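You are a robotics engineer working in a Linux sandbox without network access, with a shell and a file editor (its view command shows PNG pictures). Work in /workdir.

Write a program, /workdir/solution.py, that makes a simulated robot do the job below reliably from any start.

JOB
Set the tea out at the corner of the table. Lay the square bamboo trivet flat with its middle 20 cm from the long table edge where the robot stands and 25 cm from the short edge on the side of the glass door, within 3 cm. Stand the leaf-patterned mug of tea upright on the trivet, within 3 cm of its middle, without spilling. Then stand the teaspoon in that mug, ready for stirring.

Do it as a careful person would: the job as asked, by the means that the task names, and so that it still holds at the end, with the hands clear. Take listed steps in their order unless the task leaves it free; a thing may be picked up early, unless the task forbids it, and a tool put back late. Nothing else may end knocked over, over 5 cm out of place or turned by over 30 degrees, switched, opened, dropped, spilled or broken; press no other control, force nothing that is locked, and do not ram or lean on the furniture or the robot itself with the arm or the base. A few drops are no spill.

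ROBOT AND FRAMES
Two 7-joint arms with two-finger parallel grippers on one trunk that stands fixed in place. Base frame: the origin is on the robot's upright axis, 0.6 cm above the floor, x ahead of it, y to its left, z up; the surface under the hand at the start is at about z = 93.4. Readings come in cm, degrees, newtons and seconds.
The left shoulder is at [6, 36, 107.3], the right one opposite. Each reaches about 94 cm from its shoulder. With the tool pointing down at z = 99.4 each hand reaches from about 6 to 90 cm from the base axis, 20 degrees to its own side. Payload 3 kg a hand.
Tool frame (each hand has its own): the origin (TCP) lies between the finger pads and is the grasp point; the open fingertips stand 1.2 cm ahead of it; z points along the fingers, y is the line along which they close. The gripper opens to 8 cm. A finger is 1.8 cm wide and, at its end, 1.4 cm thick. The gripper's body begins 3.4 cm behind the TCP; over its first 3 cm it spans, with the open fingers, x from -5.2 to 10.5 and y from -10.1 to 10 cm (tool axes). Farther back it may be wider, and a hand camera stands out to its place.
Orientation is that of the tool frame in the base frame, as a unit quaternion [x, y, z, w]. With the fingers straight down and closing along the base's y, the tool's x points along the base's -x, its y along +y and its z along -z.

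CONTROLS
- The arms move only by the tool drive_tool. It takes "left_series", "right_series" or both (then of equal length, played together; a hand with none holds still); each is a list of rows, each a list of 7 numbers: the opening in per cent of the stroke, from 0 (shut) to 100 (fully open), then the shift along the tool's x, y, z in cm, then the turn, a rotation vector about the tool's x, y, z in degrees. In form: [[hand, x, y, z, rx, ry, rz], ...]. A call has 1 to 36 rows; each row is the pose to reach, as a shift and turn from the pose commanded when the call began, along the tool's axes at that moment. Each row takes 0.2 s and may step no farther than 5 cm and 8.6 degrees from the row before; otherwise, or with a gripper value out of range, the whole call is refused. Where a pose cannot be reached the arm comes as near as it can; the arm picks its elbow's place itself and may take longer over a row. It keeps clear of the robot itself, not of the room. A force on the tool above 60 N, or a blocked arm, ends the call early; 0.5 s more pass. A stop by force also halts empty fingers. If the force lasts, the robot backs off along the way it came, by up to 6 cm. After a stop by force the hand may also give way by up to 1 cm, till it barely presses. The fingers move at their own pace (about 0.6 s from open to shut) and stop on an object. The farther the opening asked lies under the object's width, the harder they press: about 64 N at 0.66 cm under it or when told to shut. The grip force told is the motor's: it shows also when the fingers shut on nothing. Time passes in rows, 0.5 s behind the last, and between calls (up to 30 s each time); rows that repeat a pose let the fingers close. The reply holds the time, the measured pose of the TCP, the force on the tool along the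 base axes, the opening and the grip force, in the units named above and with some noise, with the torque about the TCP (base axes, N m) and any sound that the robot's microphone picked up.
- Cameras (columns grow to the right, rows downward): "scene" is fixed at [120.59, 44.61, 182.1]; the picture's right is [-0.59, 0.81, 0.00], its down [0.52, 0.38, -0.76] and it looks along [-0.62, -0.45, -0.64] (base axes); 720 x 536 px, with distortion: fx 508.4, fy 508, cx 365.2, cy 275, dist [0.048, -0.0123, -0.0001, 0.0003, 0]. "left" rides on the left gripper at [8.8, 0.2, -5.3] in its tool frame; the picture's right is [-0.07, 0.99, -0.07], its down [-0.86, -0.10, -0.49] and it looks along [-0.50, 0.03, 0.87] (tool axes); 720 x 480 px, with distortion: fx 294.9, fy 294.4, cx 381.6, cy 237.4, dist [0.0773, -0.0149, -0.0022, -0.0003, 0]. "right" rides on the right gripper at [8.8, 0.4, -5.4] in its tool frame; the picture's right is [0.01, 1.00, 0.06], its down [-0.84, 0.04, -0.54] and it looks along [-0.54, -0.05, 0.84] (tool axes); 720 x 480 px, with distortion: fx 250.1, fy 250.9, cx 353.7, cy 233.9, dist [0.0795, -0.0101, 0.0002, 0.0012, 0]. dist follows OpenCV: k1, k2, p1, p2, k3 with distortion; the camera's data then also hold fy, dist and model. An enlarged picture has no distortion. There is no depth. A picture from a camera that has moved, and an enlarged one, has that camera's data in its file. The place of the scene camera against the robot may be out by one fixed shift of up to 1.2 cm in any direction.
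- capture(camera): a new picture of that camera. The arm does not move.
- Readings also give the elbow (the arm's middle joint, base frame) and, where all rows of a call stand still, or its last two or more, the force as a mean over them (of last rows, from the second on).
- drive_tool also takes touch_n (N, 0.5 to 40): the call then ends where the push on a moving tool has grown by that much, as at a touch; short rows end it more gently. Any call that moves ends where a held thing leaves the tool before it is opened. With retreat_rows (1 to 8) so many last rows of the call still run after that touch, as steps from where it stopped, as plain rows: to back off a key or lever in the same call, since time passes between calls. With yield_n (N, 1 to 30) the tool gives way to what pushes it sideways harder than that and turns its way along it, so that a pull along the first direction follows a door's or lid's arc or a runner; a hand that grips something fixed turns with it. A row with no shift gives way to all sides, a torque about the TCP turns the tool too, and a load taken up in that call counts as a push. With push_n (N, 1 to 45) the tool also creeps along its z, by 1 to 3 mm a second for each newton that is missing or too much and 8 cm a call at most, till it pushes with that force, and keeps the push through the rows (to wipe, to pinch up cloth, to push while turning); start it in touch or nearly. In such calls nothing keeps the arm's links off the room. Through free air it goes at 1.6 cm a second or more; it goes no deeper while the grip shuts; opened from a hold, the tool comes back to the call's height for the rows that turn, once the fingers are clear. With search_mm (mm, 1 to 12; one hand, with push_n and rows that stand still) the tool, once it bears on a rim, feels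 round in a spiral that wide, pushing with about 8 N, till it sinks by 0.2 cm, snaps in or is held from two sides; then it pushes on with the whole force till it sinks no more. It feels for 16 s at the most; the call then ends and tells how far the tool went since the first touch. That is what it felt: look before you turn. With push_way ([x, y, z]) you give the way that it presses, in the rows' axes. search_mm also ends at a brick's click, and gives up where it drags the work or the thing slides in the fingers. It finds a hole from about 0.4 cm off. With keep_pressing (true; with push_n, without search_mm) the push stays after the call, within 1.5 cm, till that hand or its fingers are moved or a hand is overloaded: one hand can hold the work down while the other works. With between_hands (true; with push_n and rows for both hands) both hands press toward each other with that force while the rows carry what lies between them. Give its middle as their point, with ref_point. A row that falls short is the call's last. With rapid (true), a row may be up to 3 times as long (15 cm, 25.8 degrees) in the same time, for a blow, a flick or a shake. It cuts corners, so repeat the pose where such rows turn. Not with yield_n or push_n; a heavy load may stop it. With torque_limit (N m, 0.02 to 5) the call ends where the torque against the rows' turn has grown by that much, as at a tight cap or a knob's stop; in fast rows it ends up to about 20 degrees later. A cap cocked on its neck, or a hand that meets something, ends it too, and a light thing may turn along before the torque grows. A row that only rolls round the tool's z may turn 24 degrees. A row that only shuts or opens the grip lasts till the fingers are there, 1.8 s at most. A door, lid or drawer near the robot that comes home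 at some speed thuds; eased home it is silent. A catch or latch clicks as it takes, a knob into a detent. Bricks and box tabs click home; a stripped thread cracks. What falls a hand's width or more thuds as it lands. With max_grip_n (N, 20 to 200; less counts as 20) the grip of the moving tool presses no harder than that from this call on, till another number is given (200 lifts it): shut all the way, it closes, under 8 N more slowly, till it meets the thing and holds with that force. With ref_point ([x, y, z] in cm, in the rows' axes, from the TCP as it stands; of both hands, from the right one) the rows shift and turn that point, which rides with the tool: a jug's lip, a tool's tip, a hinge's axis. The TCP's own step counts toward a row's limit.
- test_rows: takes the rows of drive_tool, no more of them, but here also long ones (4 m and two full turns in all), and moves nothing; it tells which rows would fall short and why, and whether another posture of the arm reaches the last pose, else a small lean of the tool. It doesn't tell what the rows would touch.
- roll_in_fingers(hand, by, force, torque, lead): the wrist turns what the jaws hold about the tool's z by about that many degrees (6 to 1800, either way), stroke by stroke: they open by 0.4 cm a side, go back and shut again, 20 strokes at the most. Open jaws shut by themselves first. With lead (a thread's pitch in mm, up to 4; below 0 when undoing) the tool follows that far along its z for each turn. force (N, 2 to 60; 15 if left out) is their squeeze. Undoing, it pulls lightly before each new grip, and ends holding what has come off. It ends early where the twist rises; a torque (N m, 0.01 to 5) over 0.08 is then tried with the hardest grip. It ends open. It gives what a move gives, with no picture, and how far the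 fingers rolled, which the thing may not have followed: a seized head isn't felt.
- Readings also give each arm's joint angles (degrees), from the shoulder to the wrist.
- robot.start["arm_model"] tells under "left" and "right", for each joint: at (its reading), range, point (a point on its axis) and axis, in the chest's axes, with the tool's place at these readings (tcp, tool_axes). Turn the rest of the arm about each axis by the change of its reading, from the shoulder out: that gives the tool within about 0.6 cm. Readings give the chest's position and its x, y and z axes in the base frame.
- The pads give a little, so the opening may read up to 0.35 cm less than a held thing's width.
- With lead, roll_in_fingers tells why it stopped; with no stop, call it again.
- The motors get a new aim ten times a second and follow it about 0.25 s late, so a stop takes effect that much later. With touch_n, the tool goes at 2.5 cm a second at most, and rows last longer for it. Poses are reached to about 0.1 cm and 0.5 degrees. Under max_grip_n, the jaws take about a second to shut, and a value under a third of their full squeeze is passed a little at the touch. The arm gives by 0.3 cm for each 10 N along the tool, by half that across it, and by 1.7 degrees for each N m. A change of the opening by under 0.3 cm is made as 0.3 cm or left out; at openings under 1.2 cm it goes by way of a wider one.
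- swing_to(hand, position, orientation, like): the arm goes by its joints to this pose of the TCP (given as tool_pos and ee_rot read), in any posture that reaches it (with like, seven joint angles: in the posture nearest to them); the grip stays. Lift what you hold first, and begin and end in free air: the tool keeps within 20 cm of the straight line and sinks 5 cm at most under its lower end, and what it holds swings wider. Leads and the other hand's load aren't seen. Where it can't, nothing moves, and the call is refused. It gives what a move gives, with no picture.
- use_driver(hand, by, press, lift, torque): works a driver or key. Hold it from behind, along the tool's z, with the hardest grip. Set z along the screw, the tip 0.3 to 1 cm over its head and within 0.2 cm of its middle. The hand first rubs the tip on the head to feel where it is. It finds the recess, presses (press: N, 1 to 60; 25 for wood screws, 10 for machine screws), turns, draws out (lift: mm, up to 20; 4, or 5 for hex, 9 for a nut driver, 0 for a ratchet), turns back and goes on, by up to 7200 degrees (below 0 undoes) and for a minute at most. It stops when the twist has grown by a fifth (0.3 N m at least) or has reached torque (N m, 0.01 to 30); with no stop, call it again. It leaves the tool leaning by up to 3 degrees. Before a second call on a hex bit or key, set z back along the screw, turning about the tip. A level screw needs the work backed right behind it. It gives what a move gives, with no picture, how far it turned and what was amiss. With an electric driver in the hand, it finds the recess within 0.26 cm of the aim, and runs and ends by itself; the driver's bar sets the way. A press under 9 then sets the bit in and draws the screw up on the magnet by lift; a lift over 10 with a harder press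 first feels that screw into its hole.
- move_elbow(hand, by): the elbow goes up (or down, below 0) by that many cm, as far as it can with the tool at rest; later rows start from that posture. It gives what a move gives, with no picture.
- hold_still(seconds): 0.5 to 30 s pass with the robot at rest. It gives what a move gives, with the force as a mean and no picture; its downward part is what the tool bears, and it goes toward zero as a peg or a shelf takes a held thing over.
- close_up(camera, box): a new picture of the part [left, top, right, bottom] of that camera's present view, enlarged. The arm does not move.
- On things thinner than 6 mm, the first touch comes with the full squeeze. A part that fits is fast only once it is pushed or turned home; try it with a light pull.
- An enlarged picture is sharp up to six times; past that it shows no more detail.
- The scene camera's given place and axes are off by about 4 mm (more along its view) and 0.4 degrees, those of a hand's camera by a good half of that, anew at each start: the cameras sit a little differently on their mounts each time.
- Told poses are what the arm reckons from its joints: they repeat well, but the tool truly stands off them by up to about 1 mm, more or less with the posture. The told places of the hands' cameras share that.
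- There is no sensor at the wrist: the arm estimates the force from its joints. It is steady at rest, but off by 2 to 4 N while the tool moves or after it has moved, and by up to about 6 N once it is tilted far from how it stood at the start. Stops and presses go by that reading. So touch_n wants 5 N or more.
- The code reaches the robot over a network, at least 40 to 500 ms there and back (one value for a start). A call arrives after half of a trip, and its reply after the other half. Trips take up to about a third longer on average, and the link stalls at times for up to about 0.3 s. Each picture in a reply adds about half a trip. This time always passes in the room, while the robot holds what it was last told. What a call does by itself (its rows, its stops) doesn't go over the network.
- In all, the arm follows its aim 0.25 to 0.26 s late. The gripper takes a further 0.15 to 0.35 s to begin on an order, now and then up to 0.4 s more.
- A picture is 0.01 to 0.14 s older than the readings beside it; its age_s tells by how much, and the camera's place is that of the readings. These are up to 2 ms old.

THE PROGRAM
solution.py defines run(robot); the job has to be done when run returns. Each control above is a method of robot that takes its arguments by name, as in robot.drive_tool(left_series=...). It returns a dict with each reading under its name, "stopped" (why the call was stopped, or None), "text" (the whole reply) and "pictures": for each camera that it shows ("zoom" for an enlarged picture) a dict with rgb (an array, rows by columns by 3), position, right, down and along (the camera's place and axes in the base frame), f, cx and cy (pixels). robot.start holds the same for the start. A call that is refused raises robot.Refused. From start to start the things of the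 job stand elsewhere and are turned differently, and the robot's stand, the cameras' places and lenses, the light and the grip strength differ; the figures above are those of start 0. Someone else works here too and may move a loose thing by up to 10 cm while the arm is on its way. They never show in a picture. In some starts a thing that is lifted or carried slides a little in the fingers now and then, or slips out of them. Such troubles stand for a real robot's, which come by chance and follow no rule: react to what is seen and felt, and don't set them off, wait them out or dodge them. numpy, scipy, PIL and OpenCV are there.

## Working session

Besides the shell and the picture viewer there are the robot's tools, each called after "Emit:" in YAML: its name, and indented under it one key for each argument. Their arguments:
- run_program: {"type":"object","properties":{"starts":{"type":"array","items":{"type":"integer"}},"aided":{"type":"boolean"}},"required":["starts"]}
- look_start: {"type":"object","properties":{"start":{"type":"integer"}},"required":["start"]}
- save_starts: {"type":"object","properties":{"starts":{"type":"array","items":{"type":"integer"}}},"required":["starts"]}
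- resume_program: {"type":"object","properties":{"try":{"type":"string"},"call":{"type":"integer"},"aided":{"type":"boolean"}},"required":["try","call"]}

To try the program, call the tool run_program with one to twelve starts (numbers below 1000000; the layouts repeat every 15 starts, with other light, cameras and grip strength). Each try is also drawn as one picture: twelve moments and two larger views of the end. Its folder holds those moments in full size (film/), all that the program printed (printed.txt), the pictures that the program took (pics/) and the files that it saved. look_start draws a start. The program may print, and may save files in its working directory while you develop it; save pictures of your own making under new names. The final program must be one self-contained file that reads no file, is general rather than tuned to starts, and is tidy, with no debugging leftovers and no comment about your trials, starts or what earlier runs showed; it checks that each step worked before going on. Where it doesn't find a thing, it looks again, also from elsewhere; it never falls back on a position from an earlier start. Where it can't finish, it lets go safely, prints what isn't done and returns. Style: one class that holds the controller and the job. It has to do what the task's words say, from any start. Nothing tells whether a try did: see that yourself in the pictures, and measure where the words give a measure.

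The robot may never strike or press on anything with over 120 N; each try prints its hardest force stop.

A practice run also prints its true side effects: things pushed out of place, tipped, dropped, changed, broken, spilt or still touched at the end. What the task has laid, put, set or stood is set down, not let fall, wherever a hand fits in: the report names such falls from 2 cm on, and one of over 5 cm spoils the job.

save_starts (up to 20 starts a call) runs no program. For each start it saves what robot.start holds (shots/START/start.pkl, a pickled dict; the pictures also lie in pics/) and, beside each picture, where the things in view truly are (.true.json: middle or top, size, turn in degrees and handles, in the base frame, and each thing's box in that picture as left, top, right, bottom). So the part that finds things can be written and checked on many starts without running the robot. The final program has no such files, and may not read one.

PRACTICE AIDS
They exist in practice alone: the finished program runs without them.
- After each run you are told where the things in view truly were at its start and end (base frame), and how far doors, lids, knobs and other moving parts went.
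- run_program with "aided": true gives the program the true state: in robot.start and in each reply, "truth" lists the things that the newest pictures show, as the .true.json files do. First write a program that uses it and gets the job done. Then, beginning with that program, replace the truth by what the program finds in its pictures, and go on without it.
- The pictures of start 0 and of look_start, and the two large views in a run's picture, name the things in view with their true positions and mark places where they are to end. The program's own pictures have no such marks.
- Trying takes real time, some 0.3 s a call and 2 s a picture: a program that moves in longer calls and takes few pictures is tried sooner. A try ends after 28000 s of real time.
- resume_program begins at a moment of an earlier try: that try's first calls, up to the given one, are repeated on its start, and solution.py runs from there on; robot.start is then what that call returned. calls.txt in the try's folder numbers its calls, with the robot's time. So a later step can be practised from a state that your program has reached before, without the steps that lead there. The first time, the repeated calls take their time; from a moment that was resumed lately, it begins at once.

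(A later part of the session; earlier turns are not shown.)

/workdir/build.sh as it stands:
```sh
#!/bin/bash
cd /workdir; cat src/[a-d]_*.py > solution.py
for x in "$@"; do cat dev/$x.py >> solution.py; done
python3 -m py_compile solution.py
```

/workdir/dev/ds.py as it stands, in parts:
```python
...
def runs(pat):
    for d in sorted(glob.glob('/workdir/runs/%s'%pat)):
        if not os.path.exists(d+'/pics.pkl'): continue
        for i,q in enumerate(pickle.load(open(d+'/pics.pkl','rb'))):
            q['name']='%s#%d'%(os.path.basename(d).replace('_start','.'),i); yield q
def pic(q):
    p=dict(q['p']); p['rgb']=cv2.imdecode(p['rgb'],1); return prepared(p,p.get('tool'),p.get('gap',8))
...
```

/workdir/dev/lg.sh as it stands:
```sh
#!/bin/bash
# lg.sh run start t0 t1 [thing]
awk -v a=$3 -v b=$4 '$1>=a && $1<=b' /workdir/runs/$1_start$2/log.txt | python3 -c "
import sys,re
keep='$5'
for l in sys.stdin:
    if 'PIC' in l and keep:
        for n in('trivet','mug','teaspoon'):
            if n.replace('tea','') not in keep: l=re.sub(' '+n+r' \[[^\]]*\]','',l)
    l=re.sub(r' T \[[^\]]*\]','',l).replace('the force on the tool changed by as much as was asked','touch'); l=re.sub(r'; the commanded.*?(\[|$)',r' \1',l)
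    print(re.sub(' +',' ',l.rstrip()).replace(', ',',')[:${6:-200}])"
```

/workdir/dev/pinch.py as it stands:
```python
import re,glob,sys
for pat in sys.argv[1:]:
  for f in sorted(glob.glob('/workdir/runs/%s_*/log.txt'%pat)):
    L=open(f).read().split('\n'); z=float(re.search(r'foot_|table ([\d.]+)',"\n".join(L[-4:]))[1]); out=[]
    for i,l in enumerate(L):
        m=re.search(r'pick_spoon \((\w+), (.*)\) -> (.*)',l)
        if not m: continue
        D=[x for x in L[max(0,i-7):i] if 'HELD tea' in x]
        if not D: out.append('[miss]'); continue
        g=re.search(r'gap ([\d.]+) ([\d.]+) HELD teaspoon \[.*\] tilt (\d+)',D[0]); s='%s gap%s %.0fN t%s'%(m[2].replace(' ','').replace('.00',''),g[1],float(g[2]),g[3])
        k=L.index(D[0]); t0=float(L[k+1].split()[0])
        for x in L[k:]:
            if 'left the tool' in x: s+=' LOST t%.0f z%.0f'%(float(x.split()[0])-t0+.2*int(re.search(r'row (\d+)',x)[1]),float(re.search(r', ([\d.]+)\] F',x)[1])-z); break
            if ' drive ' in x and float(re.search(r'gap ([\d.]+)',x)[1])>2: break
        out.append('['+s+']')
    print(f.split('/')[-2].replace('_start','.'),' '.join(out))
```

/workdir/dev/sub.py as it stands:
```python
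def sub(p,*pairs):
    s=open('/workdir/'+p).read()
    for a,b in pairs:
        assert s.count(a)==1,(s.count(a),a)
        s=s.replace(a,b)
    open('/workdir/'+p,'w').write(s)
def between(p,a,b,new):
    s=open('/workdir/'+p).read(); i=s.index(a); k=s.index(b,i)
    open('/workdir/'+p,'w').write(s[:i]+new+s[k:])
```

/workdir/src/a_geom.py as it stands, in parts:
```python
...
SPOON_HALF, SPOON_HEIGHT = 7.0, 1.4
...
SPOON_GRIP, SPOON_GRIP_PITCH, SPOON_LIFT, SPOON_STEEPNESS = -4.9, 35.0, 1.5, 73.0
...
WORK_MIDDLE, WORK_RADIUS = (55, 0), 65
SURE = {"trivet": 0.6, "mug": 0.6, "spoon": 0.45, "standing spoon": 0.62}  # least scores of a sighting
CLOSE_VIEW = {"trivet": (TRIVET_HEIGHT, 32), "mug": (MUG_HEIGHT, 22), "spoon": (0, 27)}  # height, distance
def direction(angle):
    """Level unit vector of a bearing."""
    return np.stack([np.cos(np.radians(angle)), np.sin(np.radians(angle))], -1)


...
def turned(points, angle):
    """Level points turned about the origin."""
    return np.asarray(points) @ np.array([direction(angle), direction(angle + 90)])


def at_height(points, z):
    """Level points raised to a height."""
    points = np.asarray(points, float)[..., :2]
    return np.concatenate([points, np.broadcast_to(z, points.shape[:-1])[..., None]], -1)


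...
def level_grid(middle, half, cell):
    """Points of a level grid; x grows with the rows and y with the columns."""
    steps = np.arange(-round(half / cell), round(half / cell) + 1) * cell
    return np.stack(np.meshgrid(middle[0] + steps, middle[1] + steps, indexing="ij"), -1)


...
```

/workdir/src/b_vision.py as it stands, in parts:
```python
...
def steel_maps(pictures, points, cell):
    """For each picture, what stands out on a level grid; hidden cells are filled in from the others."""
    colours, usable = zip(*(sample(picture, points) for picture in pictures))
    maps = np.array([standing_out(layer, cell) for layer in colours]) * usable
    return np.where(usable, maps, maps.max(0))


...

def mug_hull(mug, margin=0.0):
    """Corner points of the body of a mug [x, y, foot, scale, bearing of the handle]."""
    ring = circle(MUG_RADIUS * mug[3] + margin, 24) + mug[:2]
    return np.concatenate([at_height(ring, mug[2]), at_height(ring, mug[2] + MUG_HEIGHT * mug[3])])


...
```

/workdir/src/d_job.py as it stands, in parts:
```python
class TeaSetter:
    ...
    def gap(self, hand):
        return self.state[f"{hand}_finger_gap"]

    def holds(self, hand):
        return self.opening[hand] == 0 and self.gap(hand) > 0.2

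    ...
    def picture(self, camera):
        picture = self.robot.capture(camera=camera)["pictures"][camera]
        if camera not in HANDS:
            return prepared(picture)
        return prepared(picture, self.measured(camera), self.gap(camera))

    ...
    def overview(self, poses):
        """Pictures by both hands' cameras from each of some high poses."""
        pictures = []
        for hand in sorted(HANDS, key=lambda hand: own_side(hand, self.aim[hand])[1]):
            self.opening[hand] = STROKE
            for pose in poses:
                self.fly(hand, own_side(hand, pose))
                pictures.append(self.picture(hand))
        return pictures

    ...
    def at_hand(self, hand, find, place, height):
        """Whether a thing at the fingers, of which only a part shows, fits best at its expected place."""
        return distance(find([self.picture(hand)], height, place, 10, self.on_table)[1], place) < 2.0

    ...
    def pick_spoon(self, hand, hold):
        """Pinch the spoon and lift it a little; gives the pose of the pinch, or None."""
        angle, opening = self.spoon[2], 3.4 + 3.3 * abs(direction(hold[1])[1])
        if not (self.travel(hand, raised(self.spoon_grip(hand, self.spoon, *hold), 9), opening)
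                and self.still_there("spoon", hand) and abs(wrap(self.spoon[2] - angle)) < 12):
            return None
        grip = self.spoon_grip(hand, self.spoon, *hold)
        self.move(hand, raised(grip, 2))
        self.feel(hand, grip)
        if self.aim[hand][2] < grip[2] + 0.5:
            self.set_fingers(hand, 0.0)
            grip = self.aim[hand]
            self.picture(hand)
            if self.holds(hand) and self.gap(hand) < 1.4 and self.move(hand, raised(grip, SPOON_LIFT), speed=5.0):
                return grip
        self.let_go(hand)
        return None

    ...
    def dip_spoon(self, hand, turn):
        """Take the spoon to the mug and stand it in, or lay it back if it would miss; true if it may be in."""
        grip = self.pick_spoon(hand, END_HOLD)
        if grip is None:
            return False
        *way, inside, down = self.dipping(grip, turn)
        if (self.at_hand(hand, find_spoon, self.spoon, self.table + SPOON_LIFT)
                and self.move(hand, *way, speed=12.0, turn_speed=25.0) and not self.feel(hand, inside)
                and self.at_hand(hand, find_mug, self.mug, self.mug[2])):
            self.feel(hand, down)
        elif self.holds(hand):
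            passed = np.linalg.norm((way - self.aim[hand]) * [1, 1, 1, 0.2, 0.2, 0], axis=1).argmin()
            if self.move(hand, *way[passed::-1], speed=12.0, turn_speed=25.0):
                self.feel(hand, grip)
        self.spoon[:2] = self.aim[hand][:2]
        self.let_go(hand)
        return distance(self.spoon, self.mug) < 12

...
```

View /workdir/pics/a.png

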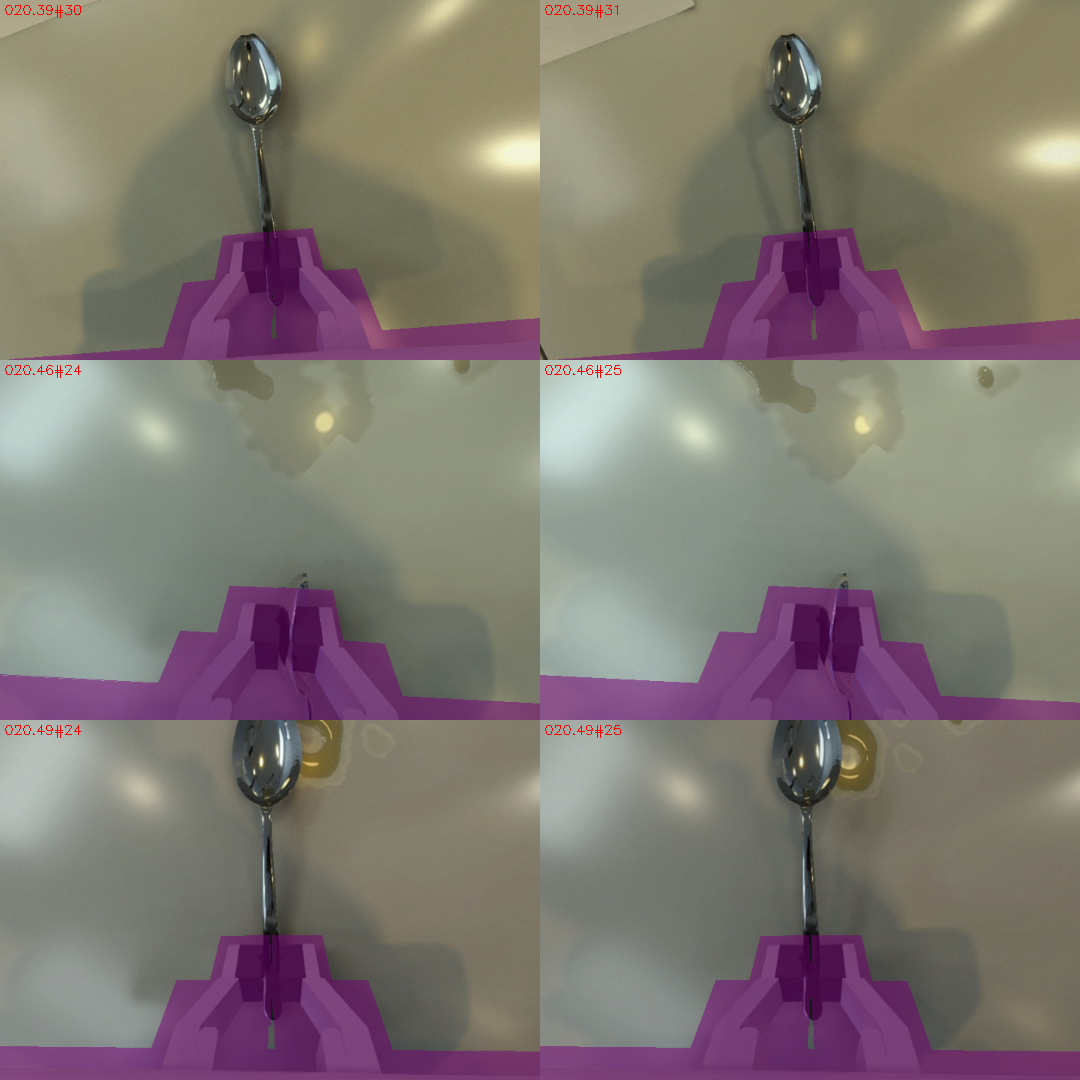

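```bash
cd /workdir/dev && cat > e4.py <<'E'
from ds import *
np.set_printoptions(precision=2,suppress=True,linewidth=200)
def find_held_spoon(picture, spoon, height):
    cell = 0.1
    grid = level_grid((0, 0), 10, cell)
    steel = steel_maps([picture], at_height(turned(grid, spoon[2]) + spoon[:2], height), cell)[0]
    along, across = grid[..., 0], np.abs(grid[..., 1])
    return steel[(abs(along - 3.9) < 0.9) & (across < 1.2)].mean() - steel[(abs(along) < 1) & (abs(across - 1.0) < 0.3)].mean()
for pat in sys.argv[1:]:
  for q in runs(pat+'_*'):
    if 'dip_spoon' in q['who'][-2:] and q['gaps'][q['cam']]<2 and q['tools'][q['cam']][2]<q['table']+4:
        t=q['tools'][q['cam']]; p=pic(q); lift=t[2]-q['table']-1.4
        sp=lambda d:np.r_[t[:2]+(d-SPOON_GRIP)*direction(t[3]),t[3]]
        T=q['T'].get('teaspoon')
        print(q['name'],q['gaps'][q['cam']],round(lift,1),None if T is None else turned(T[:2]-sp(0)[:2],-t[3]).round(1),np.array([find_held_spoon(p,sp(d),q['table']+0.7+lift) for d in(0,-3,-2,-1,1,2,3,4,6)]))
E
python3 e4.py 020 019 018 | awk 'NR%2==0' | head -80
```

```text
020.34#31 0.2 1.5 [-0.1  0.2] [ 0.35  0.19  0.16  0.29  0.25  0.18 -0.07 -0.37 -0.44]
020.35#24 0.8 1.5 [ 0.  -0.1] [ 0.81  0.25  0.3   0.64  0.8   0.59 -0.2  -0.84 -0.68]
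020.35#28 0.77 1.5 [0. 0.] [ 0.79  0.24  0.26  0.58  0.79  0.59 -0.2  -0.84 -0.65]
020.35#33 0.77 1.5 [-0.1  0.2] [ 0.76  0.23  0.25  0.57  0.77  0.52 -0.28 -0.87 -0.59]
020.35#38 0.94 1.5 [0.3 0. ] [ 0.81  0.22  0.4   0.71  0.77  0.35 -0.38 -0.75 -0.43]
020.39#31 0.73 1.5 [-0.4  0.1] [ 0.79  0.2   0.31  0.68  0.79  0.54 -0.32 -0.81 -0.56]
020.39#36 0.73 1.5 [-0.1  0.1] [ 0.78  0.2   0.26  0.61  0.79  0.61 -0.19 -0.81 -0.61]
020.39#41 0.73 1.5 [-0.3  0.1] [ 0.78  0.19  0.28  0.64  0.79  0.57 -0.26 -0.83 -0.55]
020.39#46 0.73 1.5 [-0.3  0.1] [ 0.78  0.2   0.29  0.64  0.79  0.56 -0.29 -0.83 -0.55]
020.39#51 0.73 1.5 [-0.3  0. ] [ 0.79  0.2   0.27  0.64  0.79  0.59 -0.26 -0.82 -0.55]
020.39#56 0.73 1.5 [-0.3  0.2] [ 0.78  0.19  0.26  0.62  0.79  0.57 -0.25 -0.83 -0.55]
020.39#61 0.73 1.5 [-0.2  0.1] [ 0.78  0.2   0.27  0.62  0.79  0.57 -0.24 -0.83 -0.54]
020.39#66 0.73 1.5 [-0.3  0.1] [ 0.78  0.2   0.3   0.65  0.77  0.53 -0.3  -0.83 -0.48]
020.39#71 0.73 1.4 [-0.4  0.1] [ 0.78  0.21  0.34  0.67  0.78  0.48 -0.38 -0.85 -0.48]
020.39#76 0.73 1.5 [-0.2  0.2] [ 0.77  0.19  0.27  0.6   0.77  0.52 -0.25 -0.78 -0.52]
020.39#81 0.73 1.5 [-0.3  0.1] [ 0.78  0.2   0.3   0.64  0.78  0.52 -0.31 -0.84 -0.47]
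020.39#86 0.73 1.4 [-0.3  0.1] [ 0.78  0.2   0.29  0.64  0.78  0.53 -0.3  -0.84 -0.49]
020.42#22 0.75 1.5 [-0.1  0.1] [ 0.78  0.29  0.38  0.7   0.72  0.49 -0.28 -0.85 -0.64]
020.42#27 0.73 1.5 [-0.2  0. ] [ 0.79  0.26  0.34  0.65  0.79  0.57 -0.24 -0.86 -0.67]
020.42#37 0.77 1.6 [0.1 0.2] [ 0.77  0.4   0.48  0.68  0.64  0.36 -0.28 -0.8  -0.6 ]
020.43#23 0.72 1.5 [-0.2  0. ] [ 0.82  0.4   0.56  0.79  0.64  0.32 -0.36 -0.87 -0.57]
020.45#43 0.74 0.1 [-0.3  0. ] [ 0.75  0.22  0.33  0.65  0.74  0.44 -0.3  -0.84 -0.62]
020.45#48 0.72 0.1 [-0.1  0.3] [ 0.66  0.25  0.31  0.54  0.55  0.21 -0.47 -0.84 -0.49]
020.45#53 0.7 0.1 [-0.2 -0. ] [ 0.67  0.19  0.22  0.53  0.61  0.32 -0.42 -0.81 -0.59]
020.45#58 0.7 0.1 [-0.4  0. ] [ 0.67  0.23  0.32  0.61  0.59  0.24 -0.5  -0.84 -0.59]
020.45#63 0.68 0.1 [-0.4  0. ] [ 0.68  0.23  0.33  0.62  0.59  0.21 -0.52 -0.86 -0.59]
020.45#68 0.7 0.1 [-0.2  0. ] [ 0.69  0.21  0.29  0.59  0.61  0.28 -0.47 -0.85 -0.62]
020.45#73 0.7 0.1 [-0.2 -0. ] [ 0.69  0.2   0.26  0.57  0.62  0.29 -0.46 -0.85 -0.6 ]
020.45#78 0.7 0.1 [-0.3 -0.1] [ 0.68  0.22  0.28  0.58  0.6   0.32 -0.41 -0.85 -0.6 ]
020.45#83 0.7 0.1 [-0.3 -0. ] [ 0.66  0.23  0.27  0.54  0.59  0.34 -0.37 -0.82 -0.57]
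020.45#88 0.7 0.1 [-0.4 -0. ] [ 0.66  0.25  0.31  0.56  0.6   0.41 -0.35 -0.85 -0.63]
020.46#24 0.53 0.7 [-9.5 -0.5] [ 0.05 -0.12 -0.08  0.05  0.07  0.01 -0.09 -0.13 -0.12]
020.46#29 0.66 0.1 [-0.3  0.2] [ 0.82  0.14  0.15  0.56  0.79  0.33 -0.52 -0.87 -0.49]
020.47#27 0.72 0.1 [-0.1  0.1] [ 0.67  0.28  0.32  0.56  0.66  0.13 -0.65 -0.84 -0.4 ]
020.48#28 0.76 0.1 [-0.2 -0. ] [ 0.75  0.35  0.41  0.64  0.7   0.47 -0.03 -0.62 -0.74]
020.49#24 0.73 0.1 [-0.4  0. ] [ 0.72  0.15  0.15  0.53  0.74  0.17 -0.67 -0.83 -0.4 ]
020.50#23 0.72 0.1 [ 0.  -0.2] [ 0.78  0.27  0.31  0.63  0.79  0.57  0.   -0.6  -0.85]
020.51#17 0.8 0.1 [0.3 0.1] [ 0.73  0.21  0.32  0.65  0.7   0.44 -0.25 -0.73 -0.64]
```

```bash
cd /workdir && cat runs/01[0-9]_*/log.txt runs/020_*/log.txt | grep -o "gap [-0-9.]* [0-9.]*" | awk '$3>15 && $2<0.35 {printf "%.2f\n",$2}' | sort | uniq -c | tr '\n' ';'; dev/lg.sh 020 34 0 1000 teaspoon 200 | grep -A16 "PIC30" | cut -c1-200; python3 dev/pinch.py 020 | head -40
```

```text
     22 0.00;      4 0.08;      1 0.16;      1 0.18;      5 0.20; 217.9 #107 PIC30 left pick_spoon teaspoon [61.9,12.7,95.2,36.0,19.0,94.0,96.3]
 217.9 #108 drive l [57.83,9.95,97.37] F [-0.5,0.3,0.6] gap 0.2 23.2
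 219.9 pick_spoon (left,(-4.90,0,35.00)) -> [57.84 9.88 95.93 34.56 35.03 0.06]
 219.9 #109 PIC31 left at_hand teaspoon [61.7,12.8,97.1,43.0,90.0,94.9,99.4]
 219.9 find_spoon -> (0.16,[ 62.81 11.44 249.37])
 219.9 at_hand (left,<function _wrap.<locals>.g at ,[61.88 12.67 34.68],95.99) -> True
 219.9 #110 drive l [65.76,14.51,114.58] F [0.6,0.0,-2.6] gap 0.2 22.6
 225.2 #111 drive l [40.99,-10.78,118.94] F [3.2,-0.1,-1.7] gap 0.2 23.4
 229.7 #112 drive l [41.24,-10.43,112.87] F [0.6,-1.3,-0.1] gap 0.2 22.9 ['touch_n']
 234.3 feel (left,[ 41.17 -10.47 112.85 49.56 -38. 0. ]) -> False
 234.3 #113 PIC32 left at_hand teaspoon [41.8,-9.5,108.2,69.0,98.0,101.2,115.2]
 234.3 find_mug -> (0.94,[42.65 -8.54 1.01])
 234.3 at_hand (left,<function _wrap.<locals>.g at ,[ 42.54 -8.87 95.29 1. 102. ],95.29) -> True
 234.3 #114 drive l [41.57,-10.0,107.51] F [1.3,-1.0,0.5] gap 0.2 22.5 ['touch_n']
 239.1 feel (left,[ 41.62 -9.94 107.45 49.56 -38. 0. ]) -> False
 239.1 #115 drive l [41.67,-9.96,107.5] F [0.1,-1.4,0.3] gap 2.61 0.0
 240.8 #116 drive l [41.64,-9.98,113.5] F [1.0,-0.7,-2.5] gap 2.61 0.1
020.34 [(-2,0,0) gap0.66 23N t0] [miss] [(-4.90,0,35) gap0.79 24N t19]
020.35 [(-2,0,0) gap0.63 36N t1] [(-4.90,0,35) gap0.8 36N t1 LOST t4 z10] [(-4.90,0,35) gap0.77 36N t13 LOST t3 z6] [(-4.90,0,35) gap0.77 36N t0 LOST t9 z25] [(-4.90,0,35) gap0.94 36N t176]
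020.39 [miss] [(-2,180,0) gap0.66 44N t1] [(-4.90,0,35) gap0.73 43N t0] [(-4.90,0,35) gap0.73 44N t0] [(-4.90,0,35) gap0.73 44N t1] [(-4.90,0,35) gap0.73 44N t0] [(-4.90,0,35) gap0.73 44N t0] [(-4.90,0,35) gap0.73 44N t0] [(-4.90,0,35) gap0.73 44N t1] [(-4.90,0,35) gap0.73 44N t0] [(-4.90,0,35) gap0.73 44N t0] [(-4.90,0,35) gap0.73 43N t1] [(-4.90,0,35) gap0.73 44N t0] [(-4.90,0,35) gap0.73 44N t0]
020.42 [(-4.90,0,35) gap0.75 61N t1 LOST t6 z17] [(-4.90,0,35) gap0.73 61N t5 LOST t6 z17] [(-2,0,0) gap0.57 61N t10] [(-4.90,0,35) gap0.77 61N t4]
020.43 [(-2,0,0) gap0.6 55N t0] [(-4.90,0,35) gap0.72 55N t0]
020.45 [(-2,0,0) gap0.61 48N t2] [miss] [(-4.90,0,35) gap0.74 48N t5 LOST t4 z14] [(-4.90,0,35) gap0.72 48N t18] [(-4.90,0,35) gap0.7 48N t12] [(-4.90,0,35) gap0.7 48N t12] [(-4.90,0,35) gap0.68 48N t13] [(-4.90,0,35) gap0.7 48N t13] [(-4.90,0,35) gap0.7 48N t13] [(-4.90,0,35) gap0.7 48N t14] [(-4.90,0,35) gap0.7 48N t13] [(-4.90,0,35) gap0.7 48N t13]
020.46 [(-2,0,0) gap0.59 54N t3] [(-4.90,0,35) gap0.53 54N t75] [(-4.90,0,35) gap0.66 54N t17]
020.47 [miss] [(-4.90,0,35) gap0.72 48N t18]
020.48 [(0,0,-14) gap0.52 20N t9] [(-4.90,0,35) gap0.76 20N t13]
020.49 [(-2,0,0) gap0.63 62N t1] [(-4.90,0,35) gap0.73 63N t1]
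020.50 [(-2,0,0) gap0.61 48N t2] [(-4.90,0,35) gap0.72 48N t17]
020.51 [(-4.90,0,35) gap0.8 28N t0]
```

```bash
cd /workdir && grep -H -A1 "gap 0.08 \|gap 0.18 " runs/01[0-9]_*/log.txt runs/020_*/log.txt | cut -c1-260; cat runs/0*/log.txt | grep -o "gap [-0-9.]* [0-9.]*" | awk '$2<0.3 {printf "%.2f\n",$2}' | sort | uniq -c | tr '\n' ';'
```

```text
runs/020_start42/log.txt: 238.6     #116 drive r [66.5, -7.05, 96.08] F [0.6, 0.3, 1.0] T [-0.08, 0.25, -0.14] gap 0.18 61.2    
runs/020_start42/log.txt- 243.7     #117 drive r [66.51, -7.07, 96.06] F [0.7, 0.0, 0.5] T [0.08, 0.27, -0.18] gap 2.57 0.0    
--
runs/020_start50/log.txt: 195.2     #90 drive r [62.09, -18.02, 108.93] F [0.5, 0.7, -1.7] T [-0.02, -0.04, -0.07] gap 0.08 48.0    
runs/020_start50/log.txt: 200.6     #91 drive r [42.04, -30.42, 118.15] F [1.1, 1.2, -0.7] T [0.1, 0.29, -0.08] gap 0.08 47.5    
runs/020_start50/log.txt: 204.9     #92 drive r [41.82, -30.13, 112.07] F [-0.6, 1.7, -0.2] T [-0.2, 0.07, -0.09] gap 0.08 47.9  ['touch_n']  
runs/020_start50/log.txt- 209.8 feel (right, [ 41.8  -30.11 112.04 124.54 -38.     0.  ]) -> False
--
runs/020_start50/log.txt: 209.8     #94 drive r [41.42, -29.49, 106.72] F [1.1, 0.9, 1.6] T [-0.09, 0.04, 0.0] gap 0.08 47.5  ['touch_n']  
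runs/020_start50/log.txt- 215.0 feel (right, [ 41.4  -29.53 106.64 124.54 -38.     0.  ]) -> False
     31 0.00;      1 0.05;      4 0.08;      3 0.15;      1 0.16;      1 0.18;      5 0.20;
```

```bash
cd /workdir && grep -H -B2 -A2 "gap 0.05 \|gap 0.15 " runs/0*/log.txt | cut -c1-260 | head -30; grep -A14 "PIC23 " runs/020_start50/log.txt | cut -c1-250
```

```text
runs/007_start4/log.txt- 146.1     #84 drive r [62.82, 1.75, 96.11] F [-1.1, -1.9, 0.0] T [0.15, -0.16, 0.07] gap 3.38 0.1 ['touch_n']  
runs/007_start4/log.txt- 148.4 feel (right, [ 62.84   1.69  96.12 316.79  35.     0.  ]) -> False
runs/007_start4/log.txt: 148.4     #85 drive r [62.84, 1.89, 96.75] F [-1.7, -0.9, 9.9] T [0.09, -0.2, 0.08] gap 0.05 67.6   
runs/007_start4/log.txt- 150.0     #86 drive r [62.83, 1.89, 96.76] F [-1.4, -1.7, -1.0] T [0.04, -0.13, 0.03] gap 2.58 0.0   
runs/007_start4/log.txt- 152.1     #87 drive r [62.91, 1.77, 102.12] F [-0.7, -1.1, -1.2] T [-0.05, -0.26, -0.05] gap 2.58 0.0   
--
runs/009_start36/log.txt- 332.5   #151 PIC32 left pick_spoon trivet [40.5, -0.3, 94.8, -92.0, 0.0, 94.4, 95.2] mug [40.8, -0.1, 100.3, -88.0, 0.0, 95.2, 105.3] teaspoon [70.0, -0.1, 96.5, 30.0, 91.0, 94.1, 98.9]
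runs/009_start36/log.txt- 332.5 pick_spoon (left, (-2.00, 0, 0)) -> [68.46 -1.07 95.71 39.66  0.07 -0.02]
runs/009_start36/log.txt: 332.5     #152 drive l [69.12, -1.67, 97.72] F [-0.3, 3.0, 3.0] T [-0.13, -0.1, 0.07] gap 0.15 64.9   
runs/009_start36/log.txt- 334.7   #153 PIC33 left shift_spoon trivet [40.5, -0.3, 94.8, -92.0, 0.0, 94.4, 95.2] mug [40.8, -0.1, 100.3, -88.0, 0.0, 95.2, 105.3] teaspoon [70.7, -0.7, 96.5, 29.0, 90.0, 94.1, 98.9]
runs/009_start36/log.txt: 334.7     #154 drive l [69.13, -1.74, 97.36] F [-1.1, 0.0, -2.8] T [-0.14, -0.22, 0.12] gap 0.15 65.0 ['touch_n'] STOP stopped in row 5 (left hand): the force on the tool changed by as much as was asked; the commanded pose now li 
runs/009_start36/log.txt: 337.3     #155 drive l [69.15, -1.72, 97.19] F [1.7, -0.1, 0.9] T [-0.08, 0.07, 0.09] gap 0.15 64.8 ['touch_n'] STOP stopped in row 4 (left hand): the force on the tool changed by as much as was asked; the commanded pose now li 
runs/009_start36/log.txt- 339.1 feel (left, [69.12 -1.68 95.71 38.75  0.    0.  ]) -> True
runs/009_start36/log.txt- 339.1     #156 drive l [69.16, -1.71, 97.2] F [0.2, -0.1, -0.6] T [-0.02, -0.03, 0.03] gap 2.57 0.1   
 192.9   #87 PIC23 right pick_spoon trivet [40.3, -27.5, 94.0, 125.0, 0.0, 93.6, 94.4] mug [40.5, -28.1, 99.4, -87.0, 0.0, 94.4, 104.4] teaspoon [64.4, -21.1, 94.3, 125.0, 17.0, 93.2, 95.5]
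 192.9     #88 drive r [67.0, -25.15, 96.63] F [-0.2, -2.3, -2.4] T [0.25, 0.06, -0.19] gap 0.72 48.0 HELD teaspoon [3.6 0.1 3.5] tilt 17 foot 1.0   
 195.2 pick_spoon (right, (-4.90, 0, 35.00)) -> [ 67.03 -25.19  95.12 124.54  35.03  -0.08]
 195.2   #89 PIC24 right at_hand trivet [40.3, -27.5, 94.0, 125.0, 0.0, 93.6, 94.4] mug [40.5, -28.1, 99.4, -87.0, 0.0, 94.4, 104.4] teaspoon [64.3, -21.0, 95.8, 125.0, 17.0, 94.7, 97.0]
 195.2 find_spoon  -> (0.42, [ 63.19 -19.68 124.65])
 195.2 at_hand (right, <function _wrap.<locals>.g at , [ 64.2  -21.11 124.53], 95.18) -> True
 195.2     #90 drive r [62.09, -18.02, 108.93] F [0.5, 0.7, -1.7] T [-0.02, -0.04, -0.07] gap 0.08 48.0    
 200.6     #91 drive r [42.04, -30.42, 118.15] F [1.1, 1.2, -0.7] T [0.1, 0.29, -0.08] gap 0.08 47.5    
 204.9     #92 drive r [41.82, -30.13, 112.07] F [-0.6, 1.7, -0.2] T [-0.2, 0.07, -0.09] gap 0.08 47.9  ['touch_n']  
 209.8 feel (right, [ 41.8  -30.11 112.04 124.54 -38.     0.  ]) -> False
 209.8   #93 PIC25 right at_hand trivet [40.3, -27.5, 94.0, 125.0, 0.0, 93.6, 94.4] mug [40.5, -28.1, 99.4, -87.0, 0.0, 94.4, 104.4] teaspoon [41.8, -30.0, 107.0, 142.0, 95.0, 99.9, 114.0]
 209.8 find_mug  -> (0.93, [ 40.18 -27.94   1.01])
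 209.8 at_hand (right, <function _wrap.<locals>.g at , [ 40.61 -28.37  94.48   1.01  92.  ], 94.48) -> True
 209.8     #94 drive r [41.42, -29.49, 106.72] F [1.1, 0.9, 1.6] T [-0.09, 0.04, 0.0] gap 0.08 47.5  ['touch_n']  
 215.0 feel (right, [ 41.4  -29.53 106.64 124.54 -38.     0.  ]) -> False
```

```bash
cd /workdir/dev && python3 - <<'E'
from sub import *
sub('src/b_vision.py',('''def mug_hull(mug, margin=0.0):''','''def find_held_spoon(picture, spoon, height):
    """How much more (1 at best) the place of a spoon's bowl stands out than that beside its neck."""
    cell = 0.1
    grid = level_grid((0, 0), 10, cell)
    points = at_height(turned(grid, spoon[2]) + spoon[:2], height + SPOON_HEIGHT / 2)
    steel = steel_maps([picture], points, cell)[0]
    along, across = grid[..., 0], np.abs(grid[..., 1])
    bowl = (np.abs(along - 3.9) < 0.9) & (across < 1.2)
    beside_neck = (np.abs(along) < 1.0) & (np.abs(across - 1.0) < 0.3)
    return steel[bowl].mean() - steel[beside_neck].mean()


def mug_hull(mug, margin=0.0):'''))
sub('src/a_geom.py',('''SURE = {"trivet": 0.6, "mug": 0.6, "spoon": 0.45, "standing spoon": 0.62}  # least scores of a sighting''',
'''SURE = {"trivet": 0.6, "mug": 0.6, "spoon": 0.45, "held spoon": 0.42, "standing spoon": 0.62}'''))
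sub('src/d_job.py',('self.gap(hand) > 0.2','self.gap(hand) > 0.03'),
('''            self.picture(hand)
            if self.holds(hand) and self.gap(hand) < 1.4''','''            if self.holds(hand) and self.gap(hand) < 1.4'''),
('''        if (self.at_hand(hand, find_spoon, self.spoon, self.table + SPOON_LIFT)
''','''        if (find_held_spoon(self.picture(hand), self.spoon, self.table + SPOON_LIFT) > SURE["held spoon"]
'''))
E
cd .. && ./build.sh logwrap
```

```text
(no output)
```

Emit:
run_program:
  starts: [39,45,46,52,53,54,55,56,57,58,59,60]
  aided: true

```text
start 39: the program ran to its end; ended at 264 s after 122 calls; force stops 0; side effects: none; picture: runs/021_start39/film.png
truly, at the start (base frame, cm): bamboo trivet middle [39.8, 32.7, 94.5], turned 42.0 degrees; table's near right corner top [36.8, -23.7, 94.1], turned -94.0 degrees; leaf-patterned mug middle [87.7, -34.9, 99.1], turned -103.0 degrees; bamboo trivet top [39.8, 32.7, 94.8], turned 44.0 degrees; teaspoon middle [38.2, 3.5, 94.8], turned -78.0 degrees; leaf mug top [87.4, -36.6, 94.7], turned -103.0 degrees; paper napkin middle [74.1, 15.1, 94.1], its own corners [[63.9, 23.4, 94.2], [61.5, 11.2, 94.1], [84.3, 6.7, 94.1], [86.7, 19.0, 94.1]], 100% lying open
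truly, at the end (base frame, cm): bamboo trivet middle [42.5, -29.0, 94.5], turned 42.0 degrees; table's near right corner top [36.8, -23.7, 94.1], turned -94.0 degrees; leaf-patterned mug middle [43.0, -27.4, 99.9], turned -106.0 degrees; teaspoon middle [42.3, -28.5, 101.3], turned -76.0 degrees

start 45: the program ran to its end; ended at 232 s after 138 calls; force stops 0; side effects: none; picture: runs/021_start45/film.png
truly, at the start (base frame, cm): bamboo trivet middle [37.4, 38.7, 93.8], turned -72.0 degrees; table's near right corner top [35.4, -18.7, 93.4], turned -89.0 degrees; leaf-patterned mug middle [92.3, -36.7, 98.4], turned -95.0 degrees; bamboo trivet top [37.4, 38.7, 94.1], turned -70.0 degrees; teaspoon middle [65.8, 4.0, 94.1], turned 149.0 degrees; leaf mug top [92.2, -38.4, 94.0], turned -95.0 degrees; paper napkin middle [69.0, 23.4, 93.5], its own corners [[58.0, 30.8, 93.6], [56.8, 18.3, 93.5], [79.9, 16.0, 93.4], [81.1, 28.5, 93.4]], 100% lying open
truly, at the end (base frame, cm): bamboo trivet middle [41.3, -22.6, 93.8], turned -70.0 degrees; table's near right corner top [35.4, -18.7, 93.4], turned -89.0 degrees; leaf-patterned mug middle [40.7, -21.1, 99.2], turned -76.0 degrees; teaspoon middle [41.0, -23.3, 100.6], turned 74.0 degrees

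start 46: the program ran to its end; ended at 191 s after 102 calls; force stops 0; side effects: none; picture: runs/021_start46/film.png
truly, at the start (base frame, cm): bamboo trivet middle [54.9, 15.9, 94.9], turned 36.0 degrees; table's near right corner top [36.4, -2.1, 94.5], turned -93.0 degrees; leaf-patterned mug middle [76.3, -18.0, 99.5], turned -80.0 degrees; bamboo trivet top [54.9, 15.9, 95.2], turned 38.0 degrees; teaspoon middle [76.2, 4.3, 95.2], turned -147.0 degrees; leaf mug top [76.6, -19.6, 95.1], turned -80.0 degrees; paper napkin middle [72.7, 37.6, 94.5], its own corners [[62.3, 45.7, 94.6], [60.3, 33.4, 94.5], [83.1, 29.5, 94.5], [85.2, 41.9, 94.5]], 100% lying open
truly, at the end (base frame, cm): bamboo trivet middle [41.9, -7.2, 94.9], turned 35.0 degrees; table's near right corner top [36.4, -2.1, 94.5], turned -93.0 degrees; leaf-patterned mug middle [41.5, -5.5, 100.3], turned -79.0 degrees; bamboo trivet top [41.9, -7.2, 95.2], turned 37.0 degrees; teaspoon middle [43.3, -6.4, 102.1], turned -156.0 degrees; leaf mug top [41.8, -7.1, 95.9], turned -79.0 degrees

start 52: the program ran to its end; ended at 192 s after 103 calls; force stops 0; side effects: none; picture: runs/021_start52/film.png
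truly, at the start (base frame, cm): bamboo trivet middle [32.1, 42.7, 93.6], turned 177.0 degrees; table's near right corner top [33.5, -22.9, 93.2], turned -89.0 degrees; leaf-patterned mug middle [57.4, -38.4, 98.2], turned -90.0 degrees; bamboo trivet top [32.1, 42.7, 94.0], turned 179.0 degrees; teaspoon middle [28.7, -15.1, 93.9], turned -92.0 degrees; paper napkin middle [67.4, 19.0, 93.3], its own corners [[56.5, 26.4, 93.4], [55.2, 14.0, 93.3], [78.2, 11.5, 93.3], [79.6, 23.9, 93.3]], 100% lying open
truly, at the end (base frame, cm): bamboo trivet middle [39.4, -28.2, 93.6], turned 177.0 degrees; table's near right corner top [33.5, -22.9, 93.2], turned -89.0 degrees; leaf-patterned mug middle [39.6, -26.8, 99.0], turned -92.0 degrees; teaspoon middle [39.3, -27.9, 100.4], turned -71.0 degrees

start 53: the program ran to its end; ended at 235 s after 125 calls; force stops 0; side effects: none; picture: runs/021_start53/film.png
truly, at the start (base frame, cm): bamboo trivet middle [25.7, 25.4, 94.6], turned 6.0 degrees; table's near right corner top [36.9, -21.5, 94.2], turned -85.0 degrees; leaf-patterned mug middle [73.7, 0.8, 99.2], turned -103.0 degrees; bamboo trivet top [25.7, 25.4, 94.9], turned 8.0 degrees; teaspoon middle [26.9, 6.8, 94.9], turned -57.0 degrees; leaf mug top [73.3, -0.8, 94.8], turned -103.0 degrees; paper napkin middle [67.8, 22.6, 94.3], its own corners [[56.5, 29.3, 94.4], [56.0, 16.8, 94.3], [79.2, 15.9, 94.2], [79.6, 28.4, 94.2]], 100% lying open
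truly, at the end (base frame, cm): bamboo trivet middle [43.8, -25.9, 94.6], turned 6.0 degrees; table's near right corner top [36.9, -21.5, 94.2], turned -85.0 degrees; leaf-patterned mug middle [44.5, -24.5, 100.0], turned -102.0 degrees; teaspoon middle [44.2, -25.5, 101.4], turned -83.0 degrees

start 54: the program ran to its end; ended at 267 s after 123 calls; force stops 0; side effects: none; picture: runs/021_start54/film.png
truly, at the start (base frame, cm): bamboo trivet middle [39.8, 32.7, 94.5], turned 42.0 degrees; table's near right corner top [36.8, -23.7, 94.1], turned -94.0 degrees; leaf-patterned mug middle [87.8, -34.9, 99.1], turned -103.0 degrees; bamboo trivet top [39.8, 32.7, 94.8], turned 44.0 degrees; teaspoon middle [38.2, 3.6, 94.8], turned -78.0 degrees; leaf mug top [87.4, -36.5, 94.7], turned -103.0 degrees; paper napkin middle [74.1, 15.1, 94.1], its own corners [[63.9, 23.4, 94.2], [61.5, 11.2, 94.1], [84.3, 6.7, 94.1], [86.7, 19.0, 94.1]], 100% lying open
truly, at the end (base frame, cm): bamboo trivet middle [42.6, -28.8, 94.5], turned 42.0 degrees; table's near right corner top [36.8, -23.7, 94.1], turned -94.0 degrees; leaf-patterned mug middle [43.4, -27.7, 99.9], turned -107.0 degrees; teaspoon middle [43.5, -29.3, 101.3], turned 168.0 degrees
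truly, parts that move: near cable flap turns from 0 (shut) to 100 (open) degrees: -0 at the start, -0 to -0 on the way, -0 at the end; far cable flap turns from 0 (shut) to 100 (open) degrees: -0 at the start, -0 to -0 on the way, -0 at the end

start 55: the program ran to its end; ended at 198 s after 109 calls; force stops 0; side effects: none; picture: runs/021_start55/film.png
truly, at the start (base frame, cm): bamboo trivet middle [36.1, 44.5, 93.8], turned -93.0 degrees; table's near right corner top [36.7, -21.8, 93.4], turned -94.0 degrees; leaf-patterned mug middle [78.5, -44.6, 98.4], turned -84.0 degrees; bamboo trivet top [36.1, 44.5, 94.1], turned -91.0 degrees; teaspoon middle [28.3, -16.9, 94.1], turned -80.0 degrees; paper napkin middle [74.0, 17.0, 93.4], its own corners [[63.8, 25.3, 93.6], [61.4, 13.1, 93.4], [84.2, 8.7, 93.4], [86.6, 20.9, 93.4]], 100% lying open
truly, at the end (base frame, cm): bamboo trivet middle [42.3, -27.1, 93.8], turned -94.0 degrees; table's near right corner top [36.7, -21.8, 93.4], turned -94.0 degrees; leaf-patterned mug middle [42.6, -25.6, 99.2], turned -93.0 degrees; teaspoon middle [42.6, -25.5, 101.1], turned -83.0 degrees

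start 56: the program ran to its end; ended at 238 s after 121 calls; force stops 0; side effects: none; picture: runs/021_start56/film.png
truly, at the start (base frame, cm): bamboo trivet middle [33.1, 13.5, 94.1], turned -85.0 degrees; table's near right corner top [40.1, -20.2, 93.7], turned -84.0 degrees; leaf-patterned mug middle [58.5, -17.4, 98.7], turned -102.0 degrees; bamboo trivet top [33.1, 13.5, 94.4], turned -83.0 degrees; teaspoon middle [63.9, -3.5, 94.4], turned -145.0 degrees; leaf mug top [58.2, -19.0, 94.3], turned -102.0 degrees; paper napkin middle [70.3, 24.3, 93.8], its own corners [[58.9, 30.8, 93.9], [58.6, 18.4, 93.8], [81.8, 17.8, 93.7], [82.1, 30.3, 93.7]], 100% lying open
truly, at the end (base frame, cm): bamboo trivet middle [46.4, -24.8, 94.1], turned -85.0 degrees; table's near right corner top [40.1, -20.2, 93.7], turned -84.0 degrees; leaf-patterned mug middle [46.9, -23.7, 99.5], turned -100.0 degrees; teaspoon middle [47.5, -25.6, 101.1], turned -160.0 degrees

start 57: the program ran to its end; ended at 392 s after 196 calls; force stops 0; side effects: none; picture: runs/021_start57/film.png
truly, at the start (base frame, cm): bamboo trivet middle [53.2, 46.8, 93.9], turned 164.0 degrees; table's near right corner top [34.9, -15.5, 93.5], turned -85.0 degrees; leaf-patterned mug middle [80.6, 6.0, 98.5], turned -104.0 degrees; bamboo trivet top [53.2, 46.8, 94.2], turned 166.0 degrees; teaspoon middle [60.9, -4.1, 94.2], turned 119.0 degrees; leaf mug top [80.2, 4.4, 94.1], turned -104.0 degrees; paper napkin middle [66.1, 28.4, 93.5], its own corners [[54.7, 35.1, 93.6], [54.2, 22.7, 93.5], [77.4, 21.7, 93.5], [77.9, 34.2, 93.5]], 100% lying open
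truly, at the end (base frame, cm): bamboo trivet middle [41.6, -20.4, 93.9], turned 164.0 degrees; table's near right corner top [34.9, -15.5, 93.5], turned -85.0 degrees; leaf-patterned mug middle [42.3, -18.7, 99.3], turned -108.0 degrees; bamboo trivet top [41.6, -20.4, 94.2], turned 166.0 degrees; teaspoon middle [49.1, -13.5, 94.5], turned 59.0 degrees; leaf mug top [41.8, -20.3, 94.9], turned -108.0 degrees
truly, parts that move: near cable flap turns from 0 (shut) to 100 (open) degrees: -0 at the start, -0 to -0 on the way, -0 at the end; far cable flap turns from 0 (shut) to 100 (open) degrees: -0 at the start, -0 to -0 on the way, -0 at the end
Not done: standing the spoon in the mug, confirming that all is in place (the spoon was not found).

start 58: the program ran to its end; ended at 185 s after 100 calls; force stops 0; side effects: none; picture: runs/021_start58/film.png
truly, at the start (base frame, cm): bamboo trivet middle [39.8, 24.3, 94.1], turned 152.0 degrees; table's near right corner top [41.8, -23.0, 93.7], turned -93.0 degrees; leaf-patterned mug middle [64.7, -26.4, 98.7], turned -93.0 degrees; bamboo trivet top [39.8, 24.3, 94.4], turned 154.0 degrees; teaspoon middle [78.2, -15.8, 94.4], turned -150.0 degrees; paper napkin middle [78.6, 16.3, 93.7], its own corners [[68.3, 24.5, 93.8], [66.1, 12.2, 93.7], [88.9, 8.1, 93.7], [91.1, 20.4, 93.7]], 100% lying open
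truly, at the end (base frame, cm): bamboo trivet middle [47.3, -28.4, 94.1], turned 151.0 degrees; table's near right corner top [41.8, -23.0, 93.7], turned -93.0 degrees; leaf-patterned mug middle [48.0, -27.0, 99.5], turned -97.0 degrees; teaspoon middle [49.5, -29.2, 101.4], turned 165.0 degrees

start 59: the program ran to its end; ended at 164 s after 81 calls; force stops 0; side effects: none; picture: runs/021_start59/film.png
truly, at the start (base frame, cm): bamboo trivet middle [52.8, 39.5, 94.3], turned 115.0 degrees; table's near right corner top [36.4, -20.7, 93.9], turned -96.0 degrees; leaf-patterned mug middle [71.3, -37.7, 98.9], turned -81.0 degrees; bamboo trivet top [52.8, 39.5, 94.7], turned 117.0 degrees; teaspoon middle [60.6, -8.9, 94.6], turned -4.0 degrees; leaf mug top [71.5, -39.4, 94.5], turned -81.0 degrees; paper napkin middle [75.1, 16.7, 94.0], its own corners [[65.2, 25.4, 94.1], [62.4, 13.3, 94.0], [85.0, 8.0, 94.0], [87.8, 20.2, 94.0]], 100% lying open
truly, at the end (base frame, cm): bamboo trivet middle [42.2, -26.0, 94.3], turned 115.0 degrees; table's near right corner top [36.4, -20.7, 93.9], turned -96.0 degrees; leaf-patterned mug middle [42.2, -24.6, 99.7], turned -81.0 degrees; bamboo trivet top [42.2, -26.0, 94.7], turned 117.0 degrees; teaspoon middle [42.1, -25.8, 101.1], turned -52.0 degrees; leaf mug top [42.4, -26.3, 95.3], turned -81.0 degrees

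start 60: the program ran to its end; ended at 217 s after 107 calls; force stops 0; side effects: none; picture: runs/021_start60/film.png
truly, at the start (base frame, cm): bamboo trivet middle [37.4, 38.7, 93.8], turned -72.0 degrees; table's near right corner top [35.4, -18.7, 93.4], turned -89.0 degrees; leaf-patterned mug middle [92.3, -36.7, 98.4], turned -95.0 degrees; bamboo trivet top [37.4, 38.7, 94.1], turned -70.0 degrees; teaspoon middle [65.8, 4.0, 94.1], turned 149.0 degrees; leaf mug top [92.2, -38.4, 94.0], turned -95.0 degrees; paper napkin middle [69.0, 23.4, 93.5], its own corners [[58.0, 30.8, 93.6], [56.8, 18.3, 93.5], [79.9, 16.0, 93.4], [81.1, 28.5, 93.4]], 100% lying open
truly, at the end (base frame, cm): bamboo trivet middle [41.4, -23.2, 93.8], turned -72.0 degrees; table's near right corner top [35.4, -18.7, 93.4], turned -89.0 degrees; leaf-patterned mug middle [41.6, -21.6, 99.2], turned -99.0 degrees; teaspoon middle [40.9, -23.8, 100.6], turned 71.0 degrees
```

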